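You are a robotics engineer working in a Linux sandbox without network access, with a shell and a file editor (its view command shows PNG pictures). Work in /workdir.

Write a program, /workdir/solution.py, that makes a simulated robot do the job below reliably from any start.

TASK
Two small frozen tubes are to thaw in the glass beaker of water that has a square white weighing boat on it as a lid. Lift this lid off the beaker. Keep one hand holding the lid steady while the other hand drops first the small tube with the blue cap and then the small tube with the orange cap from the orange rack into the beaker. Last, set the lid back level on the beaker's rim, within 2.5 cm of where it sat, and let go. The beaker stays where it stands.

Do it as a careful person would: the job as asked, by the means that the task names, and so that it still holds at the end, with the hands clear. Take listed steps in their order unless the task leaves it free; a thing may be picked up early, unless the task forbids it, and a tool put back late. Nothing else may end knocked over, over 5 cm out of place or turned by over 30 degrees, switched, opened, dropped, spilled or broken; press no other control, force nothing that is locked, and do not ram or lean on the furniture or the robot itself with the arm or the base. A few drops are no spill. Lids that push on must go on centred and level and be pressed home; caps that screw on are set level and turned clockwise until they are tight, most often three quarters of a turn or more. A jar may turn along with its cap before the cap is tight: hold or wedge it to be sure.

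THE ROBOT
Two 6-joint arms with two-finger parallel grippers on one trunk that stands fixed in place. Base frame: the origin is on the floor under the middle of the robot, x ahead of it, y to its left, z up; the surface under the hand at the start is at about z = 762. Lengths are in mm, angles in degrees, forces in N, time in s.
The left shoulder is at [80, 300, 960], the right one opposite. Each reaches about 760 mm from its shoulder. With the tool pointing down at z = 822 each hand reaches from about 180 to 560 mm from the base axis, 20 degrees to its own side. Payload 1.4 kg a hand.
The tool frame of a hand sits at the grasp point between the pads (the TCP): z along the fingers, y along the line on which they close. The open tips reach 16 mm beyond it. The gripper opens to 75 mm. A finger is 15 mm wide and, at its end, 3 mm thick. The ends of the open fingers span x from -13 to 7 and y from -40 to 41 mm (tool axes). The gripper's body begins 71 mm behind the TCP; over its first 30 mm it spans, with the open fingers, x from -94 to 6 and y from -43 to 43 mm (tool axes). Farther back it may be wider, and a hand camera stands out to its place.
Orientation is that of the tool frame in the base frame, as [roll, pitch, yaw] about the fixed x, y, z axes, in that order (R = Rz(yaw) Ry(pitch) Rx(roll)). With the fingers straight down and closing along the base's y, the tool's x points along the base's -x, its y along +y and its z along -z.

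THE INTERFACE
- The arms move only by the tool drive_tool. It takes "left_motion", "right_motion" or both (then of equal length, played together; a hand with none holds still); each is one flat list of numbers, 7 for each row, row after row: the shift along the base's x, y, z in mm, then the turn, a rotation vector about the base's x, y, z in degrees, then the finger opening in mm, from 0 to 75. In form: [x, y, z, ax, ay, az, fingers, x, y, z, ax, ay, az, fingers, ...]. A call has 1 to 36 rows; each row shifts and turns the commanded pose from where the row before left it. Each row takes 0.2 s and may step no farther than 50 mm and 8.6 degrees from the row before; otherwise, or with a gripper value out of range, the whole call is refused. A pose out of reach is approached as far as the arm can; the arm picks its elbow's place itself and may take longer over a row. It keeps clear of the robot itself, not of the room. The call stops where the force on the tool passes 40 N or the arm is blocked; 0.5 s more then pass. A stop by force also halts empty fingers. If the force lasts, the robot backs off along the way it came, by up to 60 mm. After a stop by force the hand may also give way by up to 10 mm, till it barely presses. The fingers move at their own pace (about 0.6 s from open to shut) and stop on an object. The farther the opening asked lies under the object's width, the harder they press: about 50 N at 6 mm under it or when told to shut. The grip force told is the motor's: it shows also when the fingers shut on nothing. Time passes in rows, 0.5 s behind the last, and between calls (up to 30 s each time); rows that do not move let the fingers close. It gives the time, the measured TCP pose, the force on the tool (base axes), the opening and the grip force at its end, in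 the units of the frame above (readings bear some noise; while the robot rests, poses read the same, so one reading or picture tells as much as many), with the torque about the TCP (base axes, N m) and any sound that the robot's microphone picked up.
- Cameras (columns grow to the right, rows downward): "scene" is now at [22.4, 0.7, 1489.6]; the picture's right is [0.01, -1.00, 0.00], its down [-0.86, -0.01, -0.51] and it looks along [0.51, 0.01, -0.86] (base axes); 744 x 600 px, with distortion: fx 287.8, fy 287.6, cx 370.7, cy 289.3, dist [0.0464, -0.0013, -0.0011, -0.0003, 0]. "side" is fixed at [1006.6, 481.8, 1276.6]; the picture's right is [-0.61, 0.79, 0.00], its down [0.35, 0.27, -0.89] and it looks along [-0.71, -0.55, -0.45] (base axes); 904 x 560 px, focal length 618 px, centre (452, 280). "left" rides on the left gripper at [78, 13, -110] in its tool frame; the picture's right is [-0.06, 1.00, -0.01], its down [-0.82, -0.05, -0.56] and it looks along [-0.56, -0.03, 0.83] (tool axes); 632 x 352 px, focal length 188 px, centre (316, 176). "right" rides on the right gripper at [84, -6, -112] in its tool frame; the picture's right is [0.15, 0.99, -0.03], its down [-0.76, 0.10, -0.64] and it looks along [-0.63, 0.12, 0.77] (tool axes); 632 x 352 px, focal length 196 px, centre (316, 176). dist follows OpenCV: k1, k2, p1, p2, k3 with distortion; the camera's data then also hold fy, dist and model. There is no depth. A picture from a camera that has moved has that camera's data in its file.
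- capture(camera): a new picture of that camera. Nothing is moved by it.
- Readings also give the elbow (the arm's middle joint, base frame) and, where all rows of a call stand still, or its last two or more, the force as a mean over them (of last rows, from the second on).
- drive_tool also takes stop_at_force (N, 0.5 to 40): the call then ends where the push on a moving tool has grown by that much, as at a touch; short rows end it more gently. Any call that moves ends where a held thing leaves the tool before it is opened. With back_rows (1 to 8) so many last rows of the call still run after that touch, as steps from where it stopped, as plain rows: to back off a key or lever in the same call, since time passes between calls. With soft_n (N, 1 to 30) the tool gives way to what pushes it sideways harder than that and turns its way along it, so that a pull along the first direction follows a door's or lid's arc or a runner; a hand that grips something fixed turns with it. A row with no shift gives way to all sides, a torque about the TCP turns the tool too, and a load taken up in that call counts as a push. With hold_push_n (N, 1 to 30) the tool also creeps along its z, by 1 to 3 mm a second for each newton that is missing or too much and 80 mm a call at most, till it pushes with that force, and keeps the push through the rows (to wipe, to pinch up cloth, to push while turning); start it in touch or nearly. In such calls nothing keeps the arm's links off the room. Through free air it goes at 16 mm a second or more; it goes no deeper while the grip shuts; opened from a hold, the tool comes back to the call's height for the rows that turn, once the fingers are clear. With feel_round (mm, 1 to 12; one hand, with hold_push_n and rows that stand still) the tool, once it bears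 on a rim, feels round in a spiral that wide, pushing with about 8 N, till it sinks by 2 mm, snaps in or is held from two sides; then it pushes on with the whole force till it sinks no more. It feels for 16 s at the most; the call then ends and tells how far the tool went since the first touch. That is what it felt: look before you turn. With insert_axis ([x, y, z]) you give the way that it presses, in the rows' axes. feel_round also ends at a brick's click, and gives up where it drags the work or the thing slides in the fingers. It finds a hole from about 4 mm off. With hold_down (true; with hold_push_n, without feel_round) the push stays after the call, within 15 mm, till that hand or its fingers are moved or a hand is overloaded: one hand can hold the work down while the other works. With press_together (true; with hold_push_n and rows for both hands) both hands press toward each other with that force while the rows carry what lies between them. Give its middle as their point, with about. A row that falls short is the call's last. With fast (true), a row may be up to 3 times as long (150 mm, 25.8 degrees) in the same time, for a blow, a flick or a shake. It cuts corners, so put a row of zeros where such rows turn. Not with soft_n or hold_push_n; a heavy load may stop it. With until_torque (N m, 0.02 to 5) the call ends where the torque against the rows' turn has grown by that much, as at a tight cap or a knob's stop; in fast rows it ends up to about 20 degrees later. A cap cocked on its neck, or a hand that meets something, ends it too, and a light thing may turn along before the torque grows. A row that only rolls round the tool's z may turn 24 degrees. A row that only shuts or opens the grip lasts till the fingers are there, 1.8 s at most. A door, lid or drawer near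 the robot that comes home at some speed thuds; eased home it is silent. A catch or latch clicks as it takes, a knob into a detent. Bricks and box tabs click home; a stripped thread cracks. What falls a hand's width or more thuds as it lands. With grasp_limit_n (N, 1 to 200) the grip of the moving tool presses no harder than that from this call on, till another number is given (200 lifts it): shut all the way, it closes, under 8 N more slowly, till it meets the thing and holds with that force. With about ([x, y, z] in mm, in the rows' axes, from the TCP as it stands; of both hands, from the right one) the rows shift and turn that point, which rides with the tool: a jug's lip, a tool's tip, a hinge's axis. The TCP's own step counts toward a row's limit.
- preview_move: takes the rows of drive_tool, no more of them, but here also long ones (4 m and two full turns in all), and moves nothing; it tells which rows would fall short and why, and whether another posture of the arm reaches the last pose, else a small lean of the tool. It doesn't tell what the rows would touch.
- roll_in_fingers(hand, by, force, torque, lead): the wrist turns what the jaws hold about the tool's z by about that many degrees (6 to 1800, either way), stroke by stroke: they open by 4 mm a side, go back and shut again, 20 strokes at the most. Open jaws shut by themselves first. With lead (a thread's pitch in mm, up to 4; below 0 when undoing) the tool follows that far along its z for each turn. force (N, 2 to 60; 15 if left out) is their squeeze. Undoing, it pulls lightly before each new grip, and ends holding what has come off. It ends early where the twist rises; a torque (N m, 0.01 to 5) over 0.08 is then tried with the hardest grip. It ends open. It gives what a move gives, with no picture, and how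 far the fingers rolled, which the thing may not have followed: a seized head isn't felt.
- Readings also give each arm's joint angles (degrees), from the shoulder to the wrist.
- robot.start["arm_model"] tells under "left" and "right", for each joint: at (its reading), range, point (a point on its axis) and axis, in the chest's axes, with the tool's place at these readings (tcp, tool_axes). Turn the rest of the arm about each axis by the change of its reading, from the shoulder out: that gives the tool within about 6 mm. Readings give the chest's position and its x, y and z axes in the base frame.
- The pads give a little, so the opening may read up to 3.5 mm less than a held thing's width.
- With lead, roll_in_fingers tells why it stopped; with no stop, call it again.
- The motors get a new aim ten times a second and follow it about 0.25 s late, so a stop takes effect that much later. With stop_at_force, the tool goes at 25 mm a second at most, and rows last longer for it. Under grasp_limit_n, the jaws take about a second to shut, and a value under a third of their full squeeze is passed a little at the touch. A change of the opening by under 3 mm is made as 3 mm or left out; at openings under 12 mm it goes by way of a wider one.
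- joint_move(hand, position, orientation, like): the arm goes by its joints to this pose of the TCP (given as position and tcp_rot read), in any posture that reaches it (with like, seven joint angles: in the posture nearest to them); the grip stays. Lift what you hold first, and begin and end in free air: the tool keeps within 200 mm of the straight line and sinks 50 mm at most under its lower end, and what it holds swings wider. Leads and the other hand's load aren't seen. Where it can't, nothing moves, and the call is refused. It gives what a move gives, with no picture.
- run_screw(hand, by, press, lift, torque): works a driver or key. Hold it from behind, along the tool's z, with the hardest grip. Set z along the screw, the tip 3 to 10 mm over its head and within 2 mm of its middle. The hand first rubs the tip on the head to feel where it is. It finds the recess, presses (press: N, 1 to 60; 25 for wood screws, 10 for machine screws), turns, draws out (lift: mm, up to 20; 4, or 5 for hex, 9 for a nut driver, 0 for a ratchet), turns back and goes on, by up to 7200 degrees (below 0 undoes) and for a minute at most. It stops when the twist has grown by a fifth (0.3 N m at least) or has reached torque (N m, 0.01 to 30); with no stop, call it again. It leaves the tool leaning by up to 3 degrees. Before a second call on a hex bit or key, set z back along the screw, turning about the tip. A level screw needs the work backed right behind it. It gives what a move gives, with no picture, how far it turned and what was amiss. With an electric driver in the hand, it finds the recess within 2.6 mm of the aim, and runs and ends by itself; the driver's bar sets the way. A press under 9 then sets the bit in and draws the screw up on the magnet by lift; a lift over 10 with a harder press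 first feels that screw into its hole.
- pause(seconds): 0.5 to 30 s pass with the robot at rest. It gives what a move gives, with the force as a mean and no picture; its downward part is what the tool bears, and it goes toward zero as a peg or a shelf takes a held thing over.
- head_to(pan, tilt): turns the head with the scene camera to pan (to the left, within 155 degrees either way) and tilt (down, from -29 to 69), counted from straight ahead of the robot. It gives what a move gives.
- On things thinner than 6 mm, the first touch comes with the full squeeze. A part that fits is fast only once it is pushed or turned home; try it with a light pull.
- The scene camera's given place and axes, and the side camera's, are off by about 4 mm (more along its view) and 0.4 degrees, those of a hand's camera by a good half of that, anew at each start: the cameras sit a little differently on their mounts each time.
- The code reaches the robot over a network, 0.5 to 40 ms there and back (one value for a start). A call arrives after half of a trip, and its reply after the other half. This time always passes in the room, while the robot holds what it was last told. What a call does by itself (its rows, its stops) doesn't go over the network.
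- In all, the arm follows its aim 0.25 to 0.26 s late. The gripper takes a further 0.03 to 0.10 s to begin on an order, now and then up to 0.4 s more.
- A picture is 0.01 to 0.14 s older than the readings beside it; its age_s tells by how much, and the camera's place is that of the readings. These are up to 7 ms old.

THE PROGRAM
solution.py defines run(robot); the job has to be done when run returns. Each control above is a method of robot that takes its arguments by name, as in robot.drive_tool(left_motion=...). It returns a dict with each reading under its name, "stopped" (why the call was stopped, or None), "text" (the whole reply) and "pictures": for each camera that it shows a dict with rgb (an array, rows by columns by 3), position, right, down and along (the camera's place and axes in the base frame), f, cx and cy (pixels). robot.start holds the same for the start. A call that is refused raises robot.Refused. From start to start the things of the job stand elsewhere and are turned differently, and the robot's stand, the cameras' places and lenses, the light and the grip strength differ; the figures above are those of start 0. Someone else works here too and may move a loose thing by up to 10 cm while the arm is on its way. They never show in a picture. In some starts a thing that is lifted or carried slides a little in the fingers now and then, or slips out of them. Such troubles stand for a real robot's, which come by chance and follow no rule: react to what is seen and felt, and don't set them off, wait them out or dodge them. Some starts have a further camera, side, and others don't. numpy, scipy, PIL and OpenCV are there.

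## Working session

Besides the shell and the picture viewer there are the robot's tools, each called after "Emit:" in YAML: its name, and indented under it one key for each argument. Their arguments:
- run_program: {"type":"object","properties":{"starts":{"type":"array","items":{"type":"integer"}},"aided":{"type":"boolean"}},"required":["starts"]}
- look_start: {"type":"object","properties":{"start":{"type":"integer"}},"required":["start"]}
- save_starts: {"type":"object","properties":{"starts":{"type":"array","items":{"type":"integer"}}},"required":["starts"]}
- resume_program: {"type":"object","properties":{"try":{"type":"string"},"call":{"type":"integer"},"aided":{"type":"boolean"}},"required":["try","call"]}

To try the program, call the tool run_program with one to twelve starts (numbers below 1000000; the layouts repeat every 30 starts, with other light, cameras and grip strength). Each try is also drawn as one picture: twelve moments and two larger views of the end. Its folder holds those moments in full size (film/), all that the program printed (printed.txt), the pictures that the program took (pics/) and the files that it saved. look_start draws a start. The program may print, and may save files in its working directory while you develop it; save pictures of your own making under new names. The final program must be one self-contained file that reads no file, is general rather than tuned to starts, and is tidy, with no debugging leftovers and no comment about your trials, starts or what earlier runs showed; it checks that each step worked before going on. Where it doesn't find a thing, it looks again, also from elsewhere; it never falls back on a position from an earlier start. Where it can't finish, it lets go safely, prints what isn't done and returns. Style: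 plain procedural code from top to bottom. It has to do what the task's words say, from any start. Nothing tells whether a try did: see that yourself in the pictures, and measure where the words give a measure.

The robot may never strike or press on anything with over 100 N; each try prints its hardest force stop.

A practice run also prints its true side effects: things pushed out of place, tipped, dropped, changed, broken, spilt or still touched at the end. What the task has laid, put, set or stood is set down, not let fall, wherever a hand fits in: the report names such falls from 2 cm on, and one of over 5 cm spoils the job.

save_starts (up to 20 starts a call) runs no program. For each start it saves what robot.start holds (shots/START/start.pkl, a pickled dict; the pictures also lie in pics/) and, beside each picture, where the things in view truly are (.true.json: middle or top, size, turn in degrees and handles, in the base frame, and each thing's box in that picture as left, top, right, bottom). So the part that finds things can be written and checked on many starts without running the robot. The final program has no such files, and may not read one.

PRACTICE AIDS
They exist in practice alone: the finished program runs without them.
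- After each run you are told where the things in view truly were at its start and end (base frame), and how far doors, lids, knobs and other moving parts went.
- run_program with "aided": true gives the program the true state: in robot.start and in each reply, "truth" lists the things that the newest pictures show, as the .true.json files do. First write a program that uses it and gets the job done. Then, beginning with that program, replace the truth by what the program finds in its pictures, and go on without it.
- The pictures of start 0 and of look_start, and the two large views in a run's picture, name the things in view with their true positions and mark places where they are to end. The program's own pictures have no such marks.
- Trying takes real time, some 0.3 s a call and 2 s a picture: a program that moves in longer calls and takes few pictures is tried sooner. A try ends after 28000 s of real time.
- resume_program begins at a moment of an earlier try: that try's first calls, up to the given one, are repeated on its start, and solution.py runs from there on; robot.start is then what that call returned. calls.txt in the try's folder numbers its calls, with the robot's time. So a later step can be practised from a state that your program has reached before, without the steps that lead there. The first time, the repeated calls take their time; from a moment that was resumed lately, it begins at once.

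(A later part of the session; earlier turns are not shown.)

Emit:
run_program:
  starts: [7013,7038,7071,7104,7129,7145,7172,7212,7258,7274,7310,7327]
  aided: false

```text
start 7013: the program ran to its end; ended at 133 s after 72 calls; force stops 0; side effects: none; picture: runs/026_start7013/film.png
truly, at the start (base frame, mm): weighing boat middle [546.0, -229.0, 865.0], turned 126.0 degrees; frozen buffer tube middle [487.0, 168.0, 789.0], turned -45.0 degrees; salt beaker middle [546.0, -229.0, 810.0], turned 126.0 degrees; master mix tube middle [524.0, 137.0, 789.0], turned -114.0 degrees; cell suspension tube cap middle [390.0, 320.0, 813.0], turned -36.0 degrees; digest tube cap middle [426.0, 352.0, 813.0], turned -72.0 degrees; library tube cap middle [358.0, 356.0, 813.0], turned -30.0 degrees; cell suspension tube middle [390.0, 320.0, 789.0], turned -36.0 degrees; fresh tube cap middle [394.0, 388.0, 813.0], turned -66.0 degrees; digest tube middle [426.0, 352.0, 789.0], turned -72.0 degrees; library tube middle [358.0, 356.0, 789.0], turned -30.0 degrees; sample rack middle [384.0, 363.0, 778.0], turned -49.0 degrees; fresh tube middle [394.0, 388.0, 789.0], turned -66.0 degrees; primer tube cap middle [482.0, 236.0, 813.0], turned -51.0 degrees; dna tube cap middle [326.0, 392.0, 813.0], turned -74.0 degrees; water blank tube cap middle [451.0, 199.0, 813.0], turned -65.0 degrees
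truly, at the end (base frame, mm): weighing boat middle [548.0, -230.0, 865.0], turned 127.0 degrees; frozen buffer tube middle [548.0, -236.0, 775.0], turned -123.0 degrees; salt beaker middle [546.0, -229.0, 810.0], turned 126.0 degrees; master mix tube middle [552.0, -225.0, 775.0], turned -127.0 degrees; dna tube cap middle [326.0, 392.0, 813.0], turned -74.0 degrees; library tube cap middle [358.0, 356.0, 813.0], turned -30.0 degrees; bead tube cap middle [362.0, 424.0, 813.0], turned -60.0 degrees; cell suspension tube cap middle [390.0, 320.0, 813.0], turned -36.0 degrees; fresh tube cap middle [394.0, 388.0, 813.0], turned -66.0 degrees; dna tube middle [326.0, 392.0, 789.0], turned -74.0 degrees; library tube middle [358.0, 356.0, 789.0], turned -30.0 degrees; digest tube cap middle [426.0, 352.0, 813.0], turned -72.0 degrees; bead tube middle [362.0, 424.0, 789.0], turned -60.0 degrees; cell suspension tube middle [390.0, 320.0, 789.0], turned -36.0 degrees; fresh tube middle [394.0, 388.0, 789.0], turned -66.0 degrees; sample rack middle [384.0, 363.0, 778.0], turned -49.0 degrees
truly, parts that move: small tip box lid turns from 0 (shut) to 115 (open) degrees: -0 at the start, -0 to -0 on the way, -0 at the end
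Done: both tubes are in the beaker, and the lid is back on it.

start 7038: the program ran to its end; ended at 149 s after 82 calls; force stops 0; side effects: none; picture: runs/026_start7038/film.png
truly, at the start (base frame, mm): weighing boat middle [639.0, -177.0, 864.0], turned 57.0 degrees; frozen buffer tube middle [591.0, 158.0, 788.0], turned 174.0 degrees; salt beaker middle [639.0, -177.0, 809.0], turned 57.0 degrees; master mix tube middle [630.0, 130.0, 788.0], turned -162.0 degrees; library tube cap middle [413.0, 305.0, 813.0], turned -16.0 degrees; dna tube cap middle [374.0, 333.0, 813.0], turned -60.0 degrees; cell suspension tube cap middle [453.0, 278.0, 813.0], turned -22.0 degrees; fresh tube cap middle [441.0, 345.0, 813.0], turned -52.0 degrees; library tube middle [413.0, 305.0, 788.0], turned -16.0 degrees; bead tube cap middle [402.0, 372.0, 813.0], turned -46.0 degrees; dna tube middle [374.0, 333.0, 788.0], turned -60.0 degrees; digest tube cap middle [480.0, 317.0, 813.0], turned -58.0 degrees; sample rack middle [437.0, 318.0, 777.0], turned -35.0 degrees; cell suspension tube middle [453.0, 278.0, 788.0], turned -22.0 degrees; fresh tube middle [441.0, 345.0, 788.0], turned -52.0 degrees; bead tube middle [402.0, 372.0, 788.0], turned -46.0 degrees
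truly, at the end (base frame, mm): weighing boat middle [641.0, -173.0, 864.0], turned 56.0 degrees; frozen buffer tube middle [648.0, -168.0, 774.0], turned -111.0 degrees; salt beaker middle [640.0, -176.0, 809.0], turned 57.0 degrees; master mix tube middle [640.0, -183.0, 774.0], turned -107.0 degrees; dna tube cap middle [374.0, 333.0, 813.0], turned -60.0 degrees; bead tube cap middle [402.0, 372.0, 813.0], turned -46.0 degrees; library tube cap middle [413.0, 305.0, 813.0], turned -16.0 degrees; dna tube middle [374.0, 333.0, 788.0], turned -60.0 degrees; used tip pot middle [322.0, 478.0, 815.0], turned -38.0 degrees; fresh tube cap middle [441.0, 345.0, 813.0], turned -52.0 degrees; bead tube middle [402.0, 372.0, 788.0], turned -46.0 degrees; library tube middle [413.0, 305.0, 788.0], turned -16.0 degrees; cell suspension tube cap middle [453.0, 278.0, 813.0], turned -22.0 degrees; fresh tube middle [441.0, 345.0, 788.0], turned -52.0 degrees; digest tube cap middle [480.0, 317.0, 813.0], turned -58.0 degrees; sample rack middle [437.0, 318.0, 777.0], turned -35.0 degrees
truly, parts that move: small tip box lid turns from 0 (shut) to 115 (open) degrees: -0 at the start, -0 to -0 on the way, -0 at the end
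Done: both tubes are in the beaker, and the lid is back on it.

start 7071: the program ran to its end; ended at 129 s after 69 calls; force stops 0; side effects: none; picture: runs/026_start7071/film.png
truly, at the start (base frame, mm): weighing boat middle [634.0, -172.0, 862.0], turned 101.0 degrees; frozen buffer tube middle [574.0, 221.0, 786.0], turned -166.0 degrees; salt beaker middle [634.0, -172.0, 807.0], turned 101.0 degrees; master mix tube middle [612.0, 191.0, 786.0], turned 86.0 degrees; cell suspension tube cap middle [465.0, 343.0, 810.0], turned -31.0 degrees; library tube cap middle [431.0, 377.0, 810.0], turned -25.0 degrees; cell suspension tube middle [465.0, 343.0, 786.0], turned -31.0 degrees; library tube middle [431.0, 377.0, 786.0], turned -25.0 degrees; dna tube cap middle [396.0, 410.0, 810.0], turned -69.0 degrees; digest tube cap middle [499.0, 378.0, 810.0], turned -67.0 degrees; fresh tube cap middle [464.0, 411.0, 810.0], turned -61.0 degrees; dna tube middle [396.0, 410.0, 786.0], turned -69.0 degrees; sample rack middle [456.0, 385.0, 775.0], turned -44.0 degrees; digest tube middle [499.0, 378.0, 786.0], turned -67.0 degrees; water blank tube cap middle [536.0, 250.0, 810.0], turned -62.0 degrees; fresh tube middle [464.0, 411.0, 786.0], turned -61.0 degrees
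truly, at the end (base frame, mm): weighing boat middle [634.0, -169.0, 862.0], turned 101.0 degrees; frozen buffer tube middle [629.0, -182.0, 771.0], turned 51.0 degrees; salt beaker middle [634.0, -172.0, 807.0], turned 101.0 degrees; master mix tube middle [641.0, -168.0, 771.0], turned 53.0 degrees; dna tube cap middle [396.0, 410.0, 810.0], turned -69.0 degrees; used tip pot middle [277.0, 478.0, 812.0], turned -47.0 degrees; library tube cap middle [431.0, 377.0, 810.0], turned -25.0 degrees; dna tube middle [396.0, 410.0, 786.0], turned -69.0 degrees; bead tube cap middle [430.0, 444.0, 810.0], turned -55.0 degrees; cell suspension tube cap middle [465.0, 343.0, 810.0], turned -31.0 degrees; library tube middle [431.0, 377.0, 786.0], turned -25.0 degrees; fresh tube cap middle [464.0, 411.0, 810.0], turned -61.0 degrees; bead tube middle [430.0, 444.0, 786.0], turned -55.0 degrees; cell suspension tube middle [465.0, 343.0, 786.0], turned -31.0 degrees; digest tube cap middle [499.0, 378.0, 810.0], turned -67.0 degrees; sample rack middle [456.0, 385.0, 775.0], turned -44.0 degrees
truly, parts that move: small tip box lid turns from 0 (shut) to 115 (open) degrees: -0 at the start, -0 to -0 on the way, -0 at the end; mini spinner power switch turns from 0 (shut) to 22 (open) degrees: 22 at the start, 22 to 22 on the way, 22 at the end; top tube drawer slides from 0 (shut) to 440 (open) mm: 0 at the start, 0 to 0 on the way, 0 at the end; medium tip box lid turns from 0 (shut) to 115 (open) degrees: 105.1 at the start, 105.1 to 105.1 on the way, 105.1 at the end; block heater heat dial turns from 0 (shut) to 240 (open) degrees: 0 at the start, 0 to 0 on the way, 0 at the end; block heater power switch turns from 0 (shut) to 22 (open) degrees: -0 at the start, -0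 to -0 on the way, -0 at the end
Done: both tubes are in the beaker, and the lid is back on it.

start 7104: the program ran to its end; ended at 139 s after 73 calls; force stops 0; side effects: none; picture: runs/026_start7104/film.png
truly, at the start (base frame, mm): weighing boat middle [660.0, -130.0, 855.0], turned -40.0 degrees; frozen buffer tube middle [441.0, 271.0, 779.0], turned -85.0 degrees; salt beaker middle [660.0, -130.0, 800.0], turned -40.0 degrees; master mix tube middle [474.0, 236.0, 779.0], turned 85.0 degrees; water blank tube cap middle [407.0, 305.0, 803.0], turned -71.0 degrees; frozen buffer tube cap middle [441.0, 271.0, 803.0], turned -85.0 degrees; primer tube cap middle [442.0, 339.0, 803.0], turned -57.0 degrees; water blank tube middle [407.0, 305.0, 779.0], turned -71.0 degrees; light balance tube cap middle [475.0, 304.0, 803.0], turned -63.0 degrees; primer tube middle [442.0, 339.0, 779.0], turned -57.0 degrees; master mix tube cap middle [474.0, 236.0, 803.0], turned 85.0 degrees; light balance tube middle [475.0, 304.0, 779.0], turned -63.0 degrees; reagent rack middle [466.0, 279.0, 768.0], turned -46.0 degrees; cell suspension tube cap middle [331.0, 387.0, 803.0], turned -31.0 degrees; blue ladder tube cap middle [509.0, 270.0, 803.0], turned -69.0 degrees; digest tube cap middle [365.0, 421.0, 803.0], turned -67.0 degrees
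truly, at the end (base frame, mm): weighing boat middle [663.0, -131.0, 855.0], turned -38.0 degrees; frozen buffer tube middle [659.0, -142.0, 765.0], turned 177.0 degrees; salt beaker middle [665.0, -136.0, 800.0], turned -41.0 degrees; master mix tube middle [673.0, -134.0, 770.0], turned 105.0 degrees; cell suspension tube cap middle [331.0, 387.0, 803.0], turned -31.0 degrees; library tube cap middle [297.0, 420.0, 803.0], turned -25.0 degrees; digest tube cap middle [365.0, 421.0, 803.0], turned -67.0 degrees; dna tube cap middle [262.0, 453.0, 803.0], turned -69.0 degrees; fresh tube cap middle [330.0, 455.0, 803.0], turned -61.0 degrees; cell suspension tube middle [331.0, 387.0, 779.0], turned -31.0 degrees; water blank tube cap middle [407.0, 301.0, 803.0], turned -71.0 degrees; library tube middle [297.0, 420.0, 779.0], turned -25.0 degrees; bead tube cap middle [295.0, 488.0, 803.0], turned -55.0 degrees; primer tube cap middle [441.0, 335.0, 803.0], turned -56.0 degrees; digest tube middle [365.0, 421.0, 779.0], turned -67.0 degrees; sample rack middle [322.0, 429.0, 768.0], turned -44.0 degrees
truly, parts that move: small tip box lid turns from 0 (shut) to 115 (open) degrees: -0 at the start, -0 to -0 on the way, -0 at the end
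Done: both tubes are in the beaker, and the lid is back on it.

start 7129: the program ran to its end; ended at 127 s after 69 calls; force stops 0; side effects: none; picture: runs/026_start7129/film.png
truly, at the start (base frame, mm): weighing boat middle [634.0, -141.0, 850.0], turned -101.0 degrees; frozen buffer tube middle [537.0, 183.0, 774.0], turned 142.0 degrees; salt beaker middle [634.0, -141.0, 795.0], turned -101.0 degrees; master mix tube middle [567.0, 146.0, 774.0], turned -21.0 degrees; cell suspension tube cap middle [422.0, 306.0, 798.0], turned -34.0 degrees; library tube cap middle [389.0, 341.0, 798.0], turned -28.0 degrees; water blank tube cap middle [507.0, 221.0, 798.0], turned -76.0 degrees; cell suspension tube middle [422.0, 306.0, 774.0], turned -34.0 degrees; dna tube cap middle [356.0, 375.0, 798.0], turned -72.0 degrees; library tube middle [389.0, 341.0, 774.0], turned -28.0 degrees; frozen buffer tube cap middle [537.0, 183.0, 798.0], turned 142.0 degrees; water blank tube middle [507.0, 221.0, 774.0], turned -76.0 degrees; dna tube middle [356.0, 375.0, 774.0], turned -72.0 degrees; digest tube cap middle [457.0, 338.0, 798.0], turned -70.0 degrees; fresh tube cap middle [424.0, 373.0, 798.0], turned -64.0 degrees; master mix tube cap middle [567.0, 146.0, 798.0], turned -21.0 degrees
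truly, at the end (base frame, mm): weighing boat middle [632.0, -140.0, 850.0], turned -101.0 degrees; frozen buffer tube middle [640.0, -134.0, 760.0], turned -120.0 degrees; salt beaker middle [634.0, -141.0, 795.0], turned -101.0 degrees; master mix tube middle [625.0, -149.0, 765.0], turned -114.0 degrees; dna tube cap middle [356.0, 375.0, 798.0], turned -72.0 degrees; library tube cap middle [389.0, 341.0, 798.0], turned -28.0 degrees; bead tube cap middle [391.0, 408.0, 798.0], turned -58.0 degrees; dna tube middle [356.0, 375.0, 774.0], turned -72.0 degrees; fresh tube cap middle [424.0, 373.0, 798.0], turned -64.0 degrees; cell suspension tube cap middle [422.0, 306.0, 798.0], turned -34.0 degrees; library tube middle [389.0, 341.0, 774.0], turned -28.0 degrees; bead tube middle [391.0, 408.0, 774.0], turned -58.0 degrees; digest tube cap middle [457.0, 338.0, 798.0], turned -70.0 degrees; fresh tube middle [424.0, 373.0, 774.0], turned -64.0 degrees; cell suspension tube middle [422.0, 306.0, 774.0], turned -34.0 degrees; sample rack middle [415.0, 348.0, 763.0], turned -47.0 degrees
truly, parts that move: small tip box lid turns from 0 (shut) to 115 (open) degrees: -0 at the start, -0 to -0 on the way, -0 at the end
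Done: both tubes are in the beaker, and the lid is back on it.

start 7145: the program ran to its end; ended at 126 s after 70 calls; force stops 0; side effects: none; picture: runs/026_start7145/film.png
truly, at the start (base frame, mm): weighing boat middle [516.0, 78.0, 853.0], turned -123.0 degrees; frozen buffer tube middle [456.0, 242.0, 776.0], turned -91.0 degrees; salt beaker middle [516.0, 78.0, 798.0], turned -123.0 degrees; master mix tube middle [479.0, 200.0, 776.0], turned 1.0 degrees; cell suspension tube cap middle [329.0, 370.0, 801.0], turned -82.0 degrees; digest tube cap middle [377.0, 366.0, 801.0], turned -118.0 degrees; water blank tube cap middle [433.0, 284.0, 801.0], turned -86.0 degrees; frozen buffer tube cap middle [456.0, 242.0, 801.0], turned -91.0 degrees; library tube cap middle [333.0, 418.0, 801.0], turned -76.0 degrees; cell suspension tube middle [329.0, 370.0, 776.0], turned -82.0 degrees; fresh tube cap middle [381.0, 414.0, 801.0], turned -112.0 degrees; digest tube middle [377.0, 366.0, 776.0], turned -118.0 degrees; water blank tube middle [433.0, 284.0, 776.0], turned -86.0 degrees; primer tube cap middle [475.0, 307.0, 801.0], turned -72.0 degrees; master mix tube cap middle [479.0, 200.0, 801.0], turned 1.0 degrees; light balance tube cap middle [498.0, 265.0, 801.0], turned -78.0 degrees
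truly, at the end (base frame, mm): weighing boat middle [516.0, 78.0, 853.0], turned -123.0 degrees; frozen buffer tube middle [524.0, 76.0, 762.0], turned -110.0 degrees; salt beaker middle [516.0, 78.0, 798.0], turned -123.0 degrees; master mix tube middle [515.0, 69.0, 768.0], turned 151.0 degrees; cell suspension tube cap middle [329.0, 370.0, 801.0], turned -82.0 degrees; library tube cap middle [333.0, 418.0, 801.0], turned -76.0 degrees; digest tube cap middle [377.0, 366.0, 801.0], turned -118.0 degrees; fresh tube cap middle [381.0, 414.0, 801.0], turned -112.0 degrees; cell suspension tube middle [329.0, 370.0, 776.0], turned -82.0 degrees; dna tube cap middle [337.0, 466.0, 801.0], turned -120.0 degrees; library tube middle [333.0, 418.0, 776.0], turned -76.0 degrees; digest tube middle [377.0, 366.0, 776.0], turned -118.0 degrees; bead tube cap middle [385.0, 462.0, 801.0], turned -106.0 degrees; sample rack middle [356.0, 404.0, 766.0], turned -95.0 degrees; fresh tube middle [381.0, 414.0, 776.0], turned -112.0 degrees; water blank tube cap middle [433.0, 284.0, 801.0], turned -86.0 degrees
Done: both tubes are in the beaker, and the lid is back on it.

start 7172: the program ran to its end; ended at 146 s after 81 calls; force stops 0; side effects: none; picture: runs/026_start7172/film.png
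truly, at the start (base frame, mm): weighing boat middle [488.0, -144.0, 860.0], turned -133.0 degrees; frozen buffer tube middle [612.0, 179.0, 784.0], turned 7.0 degrees; salt beaker middle [488.0, -144.0, 805.0], turned -133.0 degrees; master mix tube middle [601.0, 132.0, 784.0], turned 150.0 degrees; cell suspension tube cap middle [620.0, 351.0, 808.0], turned -78.0 degrees; cell suspension tube middle [620.0, 351.0, 784.0], turned -78.0 degrees; water blank tube cap middle [624.0, 225.0, 808.0], turned -129.0 degrees; library tube cap middle [621.0, 399.0, 808.0], turned -72.0 degrees; frozen buffer tube cap middle [612.0, 179.0, 808.0], turned 7.0 degrees; water blank tube middle [624.0, 225.0, 784.0], turned -129.0 degrees; library tube middle [621.0, 399.0, 784.0], turned -72.0 degrees; medium tip box middle [643.0, -361.0, 782.0], turned -97.0 degrees; small tip box lid middle [647.0, -207.0, 818.0], turned to -0.0 degrees (shut 0.0, open 115.0); dna tube cap middle [622.0, 447.0, 808.0], turned -116.0 degrees; master mix tube cap middle [601.0, 132.0, 808.0], turned 150.0 degrees; sample rack middle [644.0, 386.0, 773.0], turned -91.0 degrees
truly, at the end (base frame, mm): weighing boat middle [489.0, -144.0, 860.0], turned -133.0 degrees; frozen buffer tube middle [496.0, -136.0, 770.0], turned 60.0 degrees; salt beaker middle [488.0, -144.0, 805.0], turned -133.0 degrees; master mix tube middle [479.0, -154.0, 773.0], turned 27.0 degrees; master mix tube cap middle [468.0, -133.0, 777.0], turned 27.0 degrees; frozen buffer tube cap middle [475.0, -124.0, 770.0], turned 60.0 degrees; cell suspension tube cap middle [620.0, 351.0, 808.0], turned -78.0 degrees; medium pipette tip middle [618.0, -370.0, 787.0], turned -4.0 degrees; library tube cap middle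 [621.0, 399.0, 808.0], turned -72.0 degrees; large pipette tip middle [611.0, -458.0, 798.0], turned -4.0 degrees; medium pipette tip middle [624.0, -322.0, 787.0], turned -4.0 degrees; dna tube cap middle [622.0, 447.0, 808.0], turned -116.0 degrees; cell suspension tube middle [620.0, 351.0, 784.0], turned -78.0 degrees; large pipette tip middle [609.0, -506.0, 798.0], turned -4.0 degrees; library tube middle [621.0, 399.0, 784.0], turned -72.0 degrees; medium pipette tip middle [639.0, -397.0, 787.0], turned -4.0 degrees
truly, parts that move: small tip box lid turns from 0 (shut) to 115 (open) degrees: -0 at the start, -0 to -0 on the way, -0 at the end; medium tip box lid turns from 0 (shut) to 115 (open) degrees: 105.1 at the start, 105.1 to 105.1 on the way, 105.1 at the end; top tube drawer slides from 0 (shut) to 440 (open) mm: 0 at the start, 0 to 0 on the way, 0 at the end; large tip box lid turns from 0 (shut) to 115 (open) degrees: 105.2 at the start, 105.2 to 105.2 on the way, 105.2 at the end
Setback: the tube with the orange cap does not show in the beaker
The orange cap is not in sight; its tube left the hand over the beaker and lies nowhere else.
Done: both tubes are in the beaker, and the lid is back on it.

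start 7212: the program ran to its end; ended at 122 s after 69 calls; force stops 0; side effects: none; picture: runs/026_start7212/film.png
truly, at the start (base frame, mm): weighing boat middle [525.0, -90.0, 857.0], turned -172.0 degrees; frozen buffer tube middle [531.0, 106.0, 781.0], turned 31.0 degrees; salt beaker middle [525.0, -90.0, 802.0], turned -172.0 degrees; master mix tube middle [563.0, 70.0, 781.0], turned 141.0 degrees; dna tube cap middle [362.0, 306.0, 805.0], turned -71.0 degrees; library tube cap middle [395.0, 271.0, 805.0], turned -27.0 degrees; bead tube cap middle [397.0, 339.0, 805.0], turned -57.0 degrees; fresh tube cap middle [430.0, 304.0, 805.0], turned -63.0 degrees; cell suspension tube cap middle [428.0, 236.0, 805.0], turned -33.0 degrees; digest tube cap middle [463.0, 269.0, 805.0], turned -69.0 degrees; dna tube middle [362.0, 306.0, 781.0], turned -71.0 degrees; library tube middle [395.0, 271.0, 781.0], turned -27.0 degrees; bead tube middle [397.0, 339.0, 781.0], turned -57.0 degrees; fresh tube middle [430.0, 304.0, 781.0], turned -63.0 degrees; sample rack middle [421.0, 279.0, 770.0], turned -46.0 degrees; cell suspension tube middle [428.0, 236.0, 781.0], turned -33.0 degrees
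truly, at the end (base frame, mm): weighing boat middle [524.0, -87.0, 857.0], turned -173.0 degrees; frozen buffer tube middle [527.0, -87.0, 767.0], turned 117.0 degrees; salt beaker middle [525.0, -90.0, 802.0], turned -172.0 degrees; master mix tube middle [524.0, -102.0, 773.0], turned 74.0 degrees; dna tube cap middle [362.0, 306.0, 805.0], turned -71.0 degrees; bead tube cap middle [397.0, 339.0, 805.0], turned -57.0 degrees; library tube cap middle [395.0, 271.0, 805.0], turned -27.0 degrees; dna tube middle [362.0, 306.0, 781.0], turned -71.0 degrees; fresh tube cap middle [430.0, 304.0, 805.0], turned -63.0 degrees; bead tube middle [397.0, 339.0, 781.0], turned -57.0 degrees; library tube middle [395.0, 271.0, 781.0], turned -27.0 degrees; cell suspension tube cap middle [428.0, 236.0, 805.0], turned -33.0 degrees; fresh tube middle [430.0, 304.0, 781.0], turned -63.0 degrees; digest tube cap middle [463.0, 269.0, 805.0], turned -69.0 degrees; sample rack middle [421.0, 279.0, 770.0], turned -46.0 degrees; used tip pot middle [405.0, 514.0, 807.0], turned -52.0 degrees
Done: both tubes are in the beaker, and the lid is back on it.

start 7258: the program ran to its end; ended at 129 s after 72 calls; force stops 0; side effects: none; picture: runs/026_start7258/film.png
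truly, at the start (base frame, mm): weighing boat middle [581.0, -148.0, 868.0], turned 156.0 degrees; frozen buffer tube middle [548.0, 208.0, 792.0], turned -103.0 degrees; salt beaker middle [581.0, -148.0, 813.0], turned 156.0 degrees; master mix tube middle [570.0, 165.0, 792.0], turned 106.0 degrees; cell suspension tube cap middle [435.0, 327.0, 816.0], turned -29.0 degrees; library tube cap middle [400.0, 359.0, 816.0], turned -23.0 degrees; cell suspension tube middle [435.0, 327.0, 792.0], turned -29.0 degrees; library tube middle [400.0, 359.0, 792.0], turned -23.0 degrees; digest tube cap middle [467.0, 362.0, 816.0], turned -65.0 degrees; dna tube cap middle [364.0, 391.0, 816.0], turned -67.0 degrees; fresh tube cap middle [432.0, 394.0, 816.0], turned -59.0 degrees; sample rack middle [425.0, 369.0, 781.0], turned -42.0 degrees; digest tube middle [467.0, 362.0, 792.0], turned -65.0 degrees; dna tube middle [364.0, 391.0, 792.0], turned -67.0 degrees; fresh tube middle [432.0, 394.0, 792.0], turned -59.0 degrees; bead tube cap middle [396.0, 427.0, 816.0], turned -53.0 degrees
truly, at the end (base frame, mm): weighing boat middle [583.0, -146.0, 868.0], turned 155.0 degrees; frozen buffer tube middle [581.0, -154.0, 778.0], turned 78.0 degrees; salt beaker middle [580.0, -149.0, 813.0], turned 156.0 degrees; master mix tube middle [588.0, -147.0, 785.0], turned -11.0 degrees; dna tube cap middle [364.0, 391.0, 816.0], turned -67.0 degrees; library tube cap middle [400.0, 359.0, 816.0], turned -23.0 degrees; bead tube cap middle [396.0, 427.0, 816.0], turned -53.0 degrees; dna tube middle [364.0, 391.0, 792.0], turned -67.0 degrees; cell suspension tube cap middle [435.0, 327.0, 816.0], turned -29.0 degrees; fresh tube cap middle [432.0, 394.0, 816.0],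 turned -59.0 degrees; used tip pot middle [275.0, 488.0, 818.0], turned -45.0 degrees; library tube middle [400.0, 359.0, 792.0], turned -23.0 degrees; bead tube middle [396.0, 427.0, 792.0], turned -53.0 degrees; digest tube cap middle [467.0, 362.0, 816.0], turned -65.0 degrees; cell suspension tube middle [435.0, 327.0, 792.0], turned -29.0 degrees; sample rack middle [425.0, 369.0, 781.0], turned -42.0 degrees
truly, parts that move: small tip box lid turns from 0 (shut) to 115 (open) degrees: -0 at the start, -0 to -0 on the way, -0 at the end
Done: both tubes are in the beaker, and the lid is back on it.

start 7274: the program ran to its end; ended at 128 s after 71 calls; force stops 0; side effects: none; picture: runs/026_start7274/film.png
truly, at the start (base frame, mm): weighing boat middle [615.0, -134.0, 865.0], turned -83.0 degrees; frozen buffer tube middle [533.0, 190.0, 789.0], turned -5.0 degrees; salt beaker middle [615.0, -134.0, 810.0], turned -83.0 degrees; master mix tube middle [562.0, 152.0, 789.0], turned -7.0 degrees; cell suspension tube cap middle [428.0, 334.0, 814.0], turned -35.0 degrees; library tube cap middle [396.0, 369.0, 814.0], turned -29.0 degrees; cell suspension tube middle [428.0, 334.0, 789.0], turned -35.0 degrees; digest tube cap middle [464.0, 366.0, 814.0], turned -71.0 degrees; library tube middle [396.0, 369.0, 789.0], turned -29.0 degrees; fresh tube cap middle [432.0, 401.0, 814.0], turned -65.0 degrees; dna tube cap middle [364.0, 405.0, 814.0], turned -73.0 degrees; sample rack middle [422.0, 377.0, 778.0], turned -48.0 degrees; digest tube middle [464.0, 366.0, 789.0], turned -71.0 degrees; water blank tube cap middle [503.0, 228.0, 814.0], turned -78.0 degrees; fresh tube middle [432.0, 401.0, 789.0], turned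 -65.0 degrees; dna tube middle [364.0, 405.0, 789.0], turned -73.0 degrees
truly, at the end (base frame, mm): weighing boat middle [621.0, -130.0, 865.0], turned -81.0 degrees; frozen buffer tube middle [623.0, -131.0, 775.0], turned 41.0 degrees; salt beaker middle [615.0, -134.0, 810.0], turned -83.0 degrees; master mix tube middle [612.0, -145.0, 780.0], turned -23.0 degrees; dna tube cap middle [364.0, 405.0, 814.0], turned -73.0 degrees; library tube cap middle [396.0, 369.0, 814.0], turned -29.0 degrees; cell suspension tube cap middle [428.0, 334.0, 814.0], turned -35.0 degrees; bead tube cap middle [400.0, 437.0, 814.0], turned -59.0 degrees; dna tube middle [364.0, 405.0, 789.0], turned -73.0 degrees; fresh tube cap middle [432.0, 401.0, 814.0], turned -65.0 degrees; library tube middle [396.0, 369.0, 789.0], turned -29.0 degrees; digest tube cap middle [464.0, 366.0, 814.0], turned -71.0 degrees; cell suspension tube middle [428.0, 334.0, 789.0], turned -35.0 degrees; bead tube middle [400.0, 437.0, 789.0], turned -59.0 degrees; sample rack middle [422.0, 377.0, 778.0], turned -48.0 degrees; fresh tube middle [432.0, 401.0, 789.0], turned -65.0 degrees
truly, parts that move: small tip box lid turns from 0 (shut) to 115 (open) degrees: -0 at the start, -0 to -0 on the way, -0 at the end
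Done: both tubes are in the beaker, and the lid is back on it.

start 7310: the program ran to its end; ended at 137 s after 76 calls; force stops 0; side effects: none; picture: runs/026_start7310/film.png
truly, at the start (base frame, mm): weighing boat middle [621.0, -156.0, 869.0], turned 110.0 degrees; frozen buffer tube middle [575.0, 163.0, 792.0], turned 98.0 degrees; salt beaker middle [621.0, -156.0, 814.0], turned 110.0 degrees; master mix tube middle [601.0, 122.0, 792.0], turned 96.0 degrees; library tube cap middle [414.0, 300.0, 817.0], turned -18.0 degrees; dna tube cap middle [376.0, 329.0, 817.0], turned -62.0 degrees; cell suspension tube cap middle [452.0, 270.0, 817.0], turned -24.0 degrees; fresh tube cap middle [443.0, 338.0, 817.0], turned -54.0 degrees; bead tube cap middle [405.0, 367.0, 817.0], turned -48.0 degrees; library tube middle [414.0, 300.0, 792.0], turned -18.0 degrees; dna tube middle [376.0, 329.0, 792.0], turned -62.0 degrees; digest tube cap middle [481.0, 309.0, 817.0], turned -60.0 degrees; sample rack middle [438.0, 311.0, 782.0], turned -37.0 degrees; cell suspension tube middle [452.0, 270.0, 792.0], turned -24.0 degrees; fresh tube middle [443.0, 338.0, 792.0], turned -54.0 degrees; bead tube middle [405.0, 367.0, 792.0], turned -48.0 degrees
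truly, at the end (base frame, mm): weighing boat middle [620.0, -152.0, 869.0], turned 111.0 degrees; frozen buffer tube middle [627.0, -149.0, 778.0], turned 77.0 degrees; salt beaker middle [621.0, -156.0, 814.0], turned 110.0 degrees; master mix tube middle [624.0, -163.0, 784.0], turned 11.0 degrees; dna tube cap middle [376.0, 329.0, 817.0], turned -62.0 degrees; bead tube cap middle [405.0, 367.0, 817.0], turned -48.0 degrees; library tube cap middle [414.0, 300.0, 817.0], turned -18.0 degrees; dna tube middle [376.0, 329.0, 792.0], turned -62.0 degrees; used tip pot middle [329.0, 476.0, 819.0], turned -40.0 degrees; fresh tube cap middle [443.0, 338.0, 817.0], turned -54.0 degrees; bead tube middle [405.0, 367.0, 792.0], turned -48.0 degrees; library tube middle [414.0, 300.0, 792.0], turned -18.0 degrees; cell suspension tube cap middle [452.0, 270.0, 817.0], turned -24.0 degrees; fresh tube middle [443.0, 338.0, 792.0], turned -54.0 degrees; digest tube cap middle [481.0, 309.0, 817.0], turned -60.0 degrees; sample rack middle [438.0, 311.0, 782.0], turned -37.0 degrees
truly, parts that move: small tip box lid turns from 0 (shut) to 115 (open) degrees: -0 at the start, -0 to -0 on the way, -0 at the end
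Done: both tubes are in the beaker, and the lid is back on it.

start 7327: the program ran to its end; ended at 130 s after 69 calls; force stops 0; side effects: none; picture: runs/026_start7327/film.png
truly, at the start (base frame, mm): weighing boat middle [470.0, -175.0, 854.0], turned 52.0 degrees; frozen buffer tube middle [638.0, 76.0, 778.0], turned -150.0 degrees; salt beaker middle [470.0, -175.0, 799.0], turned 52.0 degrees; master mix tube middle [653.0, 30.0, 778.0], turned 128.0 degrees; dna tube cap middle [609.0, 350.0, 802.0], turned -107.0 degrees; library tube cap middle [615.0, 302.0, 802.0], turned -63.0 degrees; dna tube middle [609.0, 350.0, 778.0], turned -107.0 degrees; cell suspension tube cap middle [622.0, 255.0, 802.0], turned -69.0 degrees; library tube middle [615.0, 302.0, 778.0], turned -63.0 degrees; cell suspension tube middle [622.0, 255.0, 778.0], turned -69.0 degrees; sample rack middle [641.0, 294.0, 767.0], turned -82.0 degrees; bead tube cap middle [656.0, 357.0, 802.0], turned -93.0 degrees; fresh tube cap middle [663.0, 309.0, 802.0], turned -99.0 degrees; bead tube middle [656.0, 357.0, 778.0], turned -93.0 degrees; digest tube cap middle [670.0, 262.0, 802.0], turned -105.0 degrees; fresh tube middle [663.0, 309.0, 778.0], turned -99.0 degrees
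truly, at the end (base frame, mm): weighing boat middle [471.0, -177.0, 854.0], turned 53.0 degrees; frozen buffer tube middle [472.0, -183.0, 764.0], turned -116.0 degrees; salt beaker middle [470.0, -175.0, 799.0], turned 52.0 degrees; master mix tube middle [473.0, -176.0, 772.0], turned -36.0 degrees; frozen buffer tube cap middle [450.0, -173.0, 765.0], turned -116.0 degrees; master mix tube cap middle [474.0, -152.0, 765.0], turned -36.0 degrees; dna tube cap middle [609.0, 350.0, 802.0], turned -107.0 degrees; library tube cap middle [615.0, 302.0, 802.0], turned -63.0 degrees; dna tube middle [609.0, 350.0, 778.0], turned -107.0 degrees; cell suspension tube cap middle [622.0, 255.0, 802.0], turned -69.0 degrees; library tube middle [615.0, 302.0, 778.0], turned -63.0 degrees; cell suspension tube middle [622.0, 255.0, 778.0], turned -69.0 degrees; bead tube cap middle [656.0, 357.0, 802.0], turned -93.0 degrees; fresh tube cap middle [663.0, 309.0, 802.0], turned -99.0 degrees; sample rack middle [641.0, 294.0, 767.0], turned -82.0 degrees; bead tube middle [656.0, 357.0, 778.0], turned -93.0 degrees
truly, parts that move: small tip box lid turns from 0 (shut) to 115 (open) degrees: -0 at the start, -0 to -0 on the way, -0 at the end; top tube drawer slides from 0 (shut) to 440 (open) mm: 0 at the start, 0 to 0 on the way, 0 at the end
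Done: both tubes are in the beaker, and the lid is back on it.
```

```bash
cd /workdir && wc -l solution.py && python -c "import ast,sys; ast.parse(open('solution.py').read()); print('ok')" && ls runs | tail -15 && ls runs/026_start7104 && cat runs/026_start7104/printed.txt
```

```text
1277 solution.py
ok
025_start316
025_start318
025_start321
026_start7013
026_start7038
026_start7071
026_start7104
026_start7129
026_start7145
026_start7172
026_start7212
026_start7258
026_start7274
026_start7310
026_start7327
calls.txt
film
film.png
pics
printed.txt
solution.py
Done: both tubes are in the beaker, and the lid is back on it.
```

```bash
cd /workdir && grep -nE "open\(|pickle|imwrite|np\.load|np\.save|truth|start [0-9]|debug|TODO" solution.py; echo ---; grep -n "#" solution.py | head -60
```

```text
---
17:BENCH_Z = 762.0                      # rough; the cameras measure the true heights
18:JOINTS = [0, 1, 3, 4, 5, 6]          # the joint readings that move
19:FRICTION = np.array([0.2, 0.75, 0.5, 0.45, 0.3, 0.3])   # degrees by which they lag behind their command
21:# The lid's frame is at the middle of its rim, the rack's on its top face, the beaker's at its mouth.
29:CAP_OVER_RACK, CAP_OVER_FOOT = 22.0, 44.0   # a tube's frame is at the middle of its cap
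32:SQUEEZE = 15.0                       # N
33:LID_GAP, TUBE_GAP = (1.0, 6.0), (7.0, 15.0)   # finger openings that tell of a good hold
34:LIFT = 30.0                          # the lid is carried this high over its seat
42:# ---------------------------------------------------------------- geometry
132:# ---------------------------------------------------------------- cameras
241:# ---------------------------------------------------------------- outlines of the things
242:# Each gives, in the thing's frame and as seen from eye, points on its edges, the edges' directions
243:# and the directions from bright to dark. pixel is the size of a pixel at the thing.
254:    # Where only a sliver of the outer wall shows, it blurs into the rim's edge.
286:# period: the turn after which it looks the same. heights: where its frame may lie over the bench.
287:# viewing: how far under its frame a hand has to see it, and from how high. by_head, by_hand: the least fit.
296:# ---------------------------------------------------------------- finding the things
430:    # The camera sees the tube's top, which lines up with a point farther along its axis.
442:# ---------------------------------------------------------------- the arms
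456:            "low": low + [2, 2, 22, 2, 2, 2], "high": high - 2,   # the elbow keeps short of being stretched
462:            "aim": pose,                               # the commanded pose
463:            "lead": np.array([-FRICTION, FRICTION]),   # how far a joint's command must lead, each way
465:            "load": None,                              # the held thing's pose in the tool frame
466:            "last_held": None,                         # where that thing last was in the fingers
467:            "twist": np.zeros(3), "twist_cov": 9.0 * np.eye(3),   # true against read turn of the tool
468:            "seen": {},                                # the things' poses by this hand's camera
469:            "offset": np.zeros(3)}                     # a place by this hand's camera less that by the head's
611:# ---------------------------------------------------------------- looking
798:# ---------------------------------------------------------------- planning
900:    bite = 17 if lid[0][2] > lid_seat(rig)[2] - 30 else 13   # less where the bench is in the fingers' way
997:# ---------------------------------------------------------------- going to the things
1059:# ---------------------------------------------------------------- the steps of the job
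1186:        # The beaker's label can hide a cap from every camera.
1259:           "seen": {},           # the things' poses by the head's camera
1260:           "missing": set(),     # things that the head has to find anew before a hand goes for them
1261:           "touched": set(),     # things that a hand has gripped, so that they may lie anywhere
1262:           "others": []}         # where the rack's other tubes stand
```

```bash
cd /workdir && cmp solution.py runs/026_start7104/solution.py && echo same; for d in runs/026_start*; do echo "$d: $(cat $d/printed.txt | tr '\n' ' ')"; done; cat runs/026_start7104/calls.txt | cut -c1-160 | head -150
```

```text
same
runs/026_start7013: Done: both tubes are in the beaker, and the lid is back on it. 
runs/026_start7038: Done: both tubes are in the beaker, and the lid is back on it. 
runs/026_start7071: Done: both tubes are in the beaker, and the lid is back on it. 
runs/026_start7104: Done: both tubes are in the beaker, and the lid is back on it. 
runs/026_start7129: Done: both tubes are in the beaker, and the lid is back on it. 
runs/026_start7145: Done: both tubes are in the beaker, and the lid is back on it. 
runs/026_start7172: Setback: the tube with the orange cap does not show in the beaker The orange cap is not in sight; its tube left the hand over the beaker and lies nowhere else. Done: both tubes are in the beaker, and the lid is back on it. 
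runs/026_start7212: Done: both tubes are in the beaker, and the lid is back on it. 
runs/026_start7258: Done: both tubes are in the beaker, and the lid is back on it. 
runs/026_start7274: Done: both tubes are in the beaker, and the lid is back on it. 
runs/026_start7310: Done: both tubes are in the beaker, and the lid is back on it. 
runs/026_start7327: Done: both tubes are in the beaker, and the lid is back on it. 
1 3.0 s drive_tool
2 5.9 s drive_tool
3 7.0 s head_to
4 7.0 s capture
5 7.6 s capture
6 8.0 s capture
7 12.6 s drive_tool
8 12.6 s capture
9 19.7 s drive_tool
10 19.7 s capture
11 22.0 s drive_tool
12 22.0 s capture
13 24.3 s drive_tool
14 25.8 s drive_tool
15 25.9 s capture
16 28.7 s drive_tool
17 30.9 s drive_tool
18 30.9 s capture
19 35.1 s drive_tool
20 38.0 s drive_tool
21 38.1 s capture
22 41.6 s drive_tool
23 41.6 s capture
24 44.0 s drive_tool
25 44.0 s capture
26 46.5 s drive_tool
27 46.5 s capture
28 49.5 s drive_tool
29 52.0 s drive_tool
30 58.5 s drive_tool
31 58.6 s capture
32 62.1 s drive_tool
33 62.2 s capture
34 64.5 s drive_tool
35 66.8 s drive_tool
36 68.4 s drive_tool
37 69.7 s drive_tool
38 71.8 s drive_tool
39 74.5 s drive_tool
40 74.6 s capture
41 79.0 s drive_tool
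42 79.1 s capture
43 82.5 s drive_tool
44 82.5 s capture
45 85.0 s drive_tool
46 85.0 s capture
47 87.6 s drive_tool
48 87.6 s capture
49 90.6 s drive_tool
50 93.2 s drive_tool
51 99.1 s drive_tool
52 99.1 s capture
53 102.1 s drive_tool
54 102.1 s capture
55 105.3 s drive_tool
56 107.4 s drive_tool
57 108.9 s drive_tool
58 110.2 s drive_tool
59 112.4 s drive_tool
60 115.3 s drive_tool
61 115.3 s capture
62 120.7 s drive_tool
63 124.3 s drive_tool
64 124.4 s capture
65 126.8 s drive_tool
66 128.3 s drive_tool
67 128.3 s capture
68 130.2 s drive_tool
69 130.2 s capture
70 131.7 s drive_tool
71 134.8 s drive_tool
72 134.8 s capture
73 139.3 s drive_tool
```

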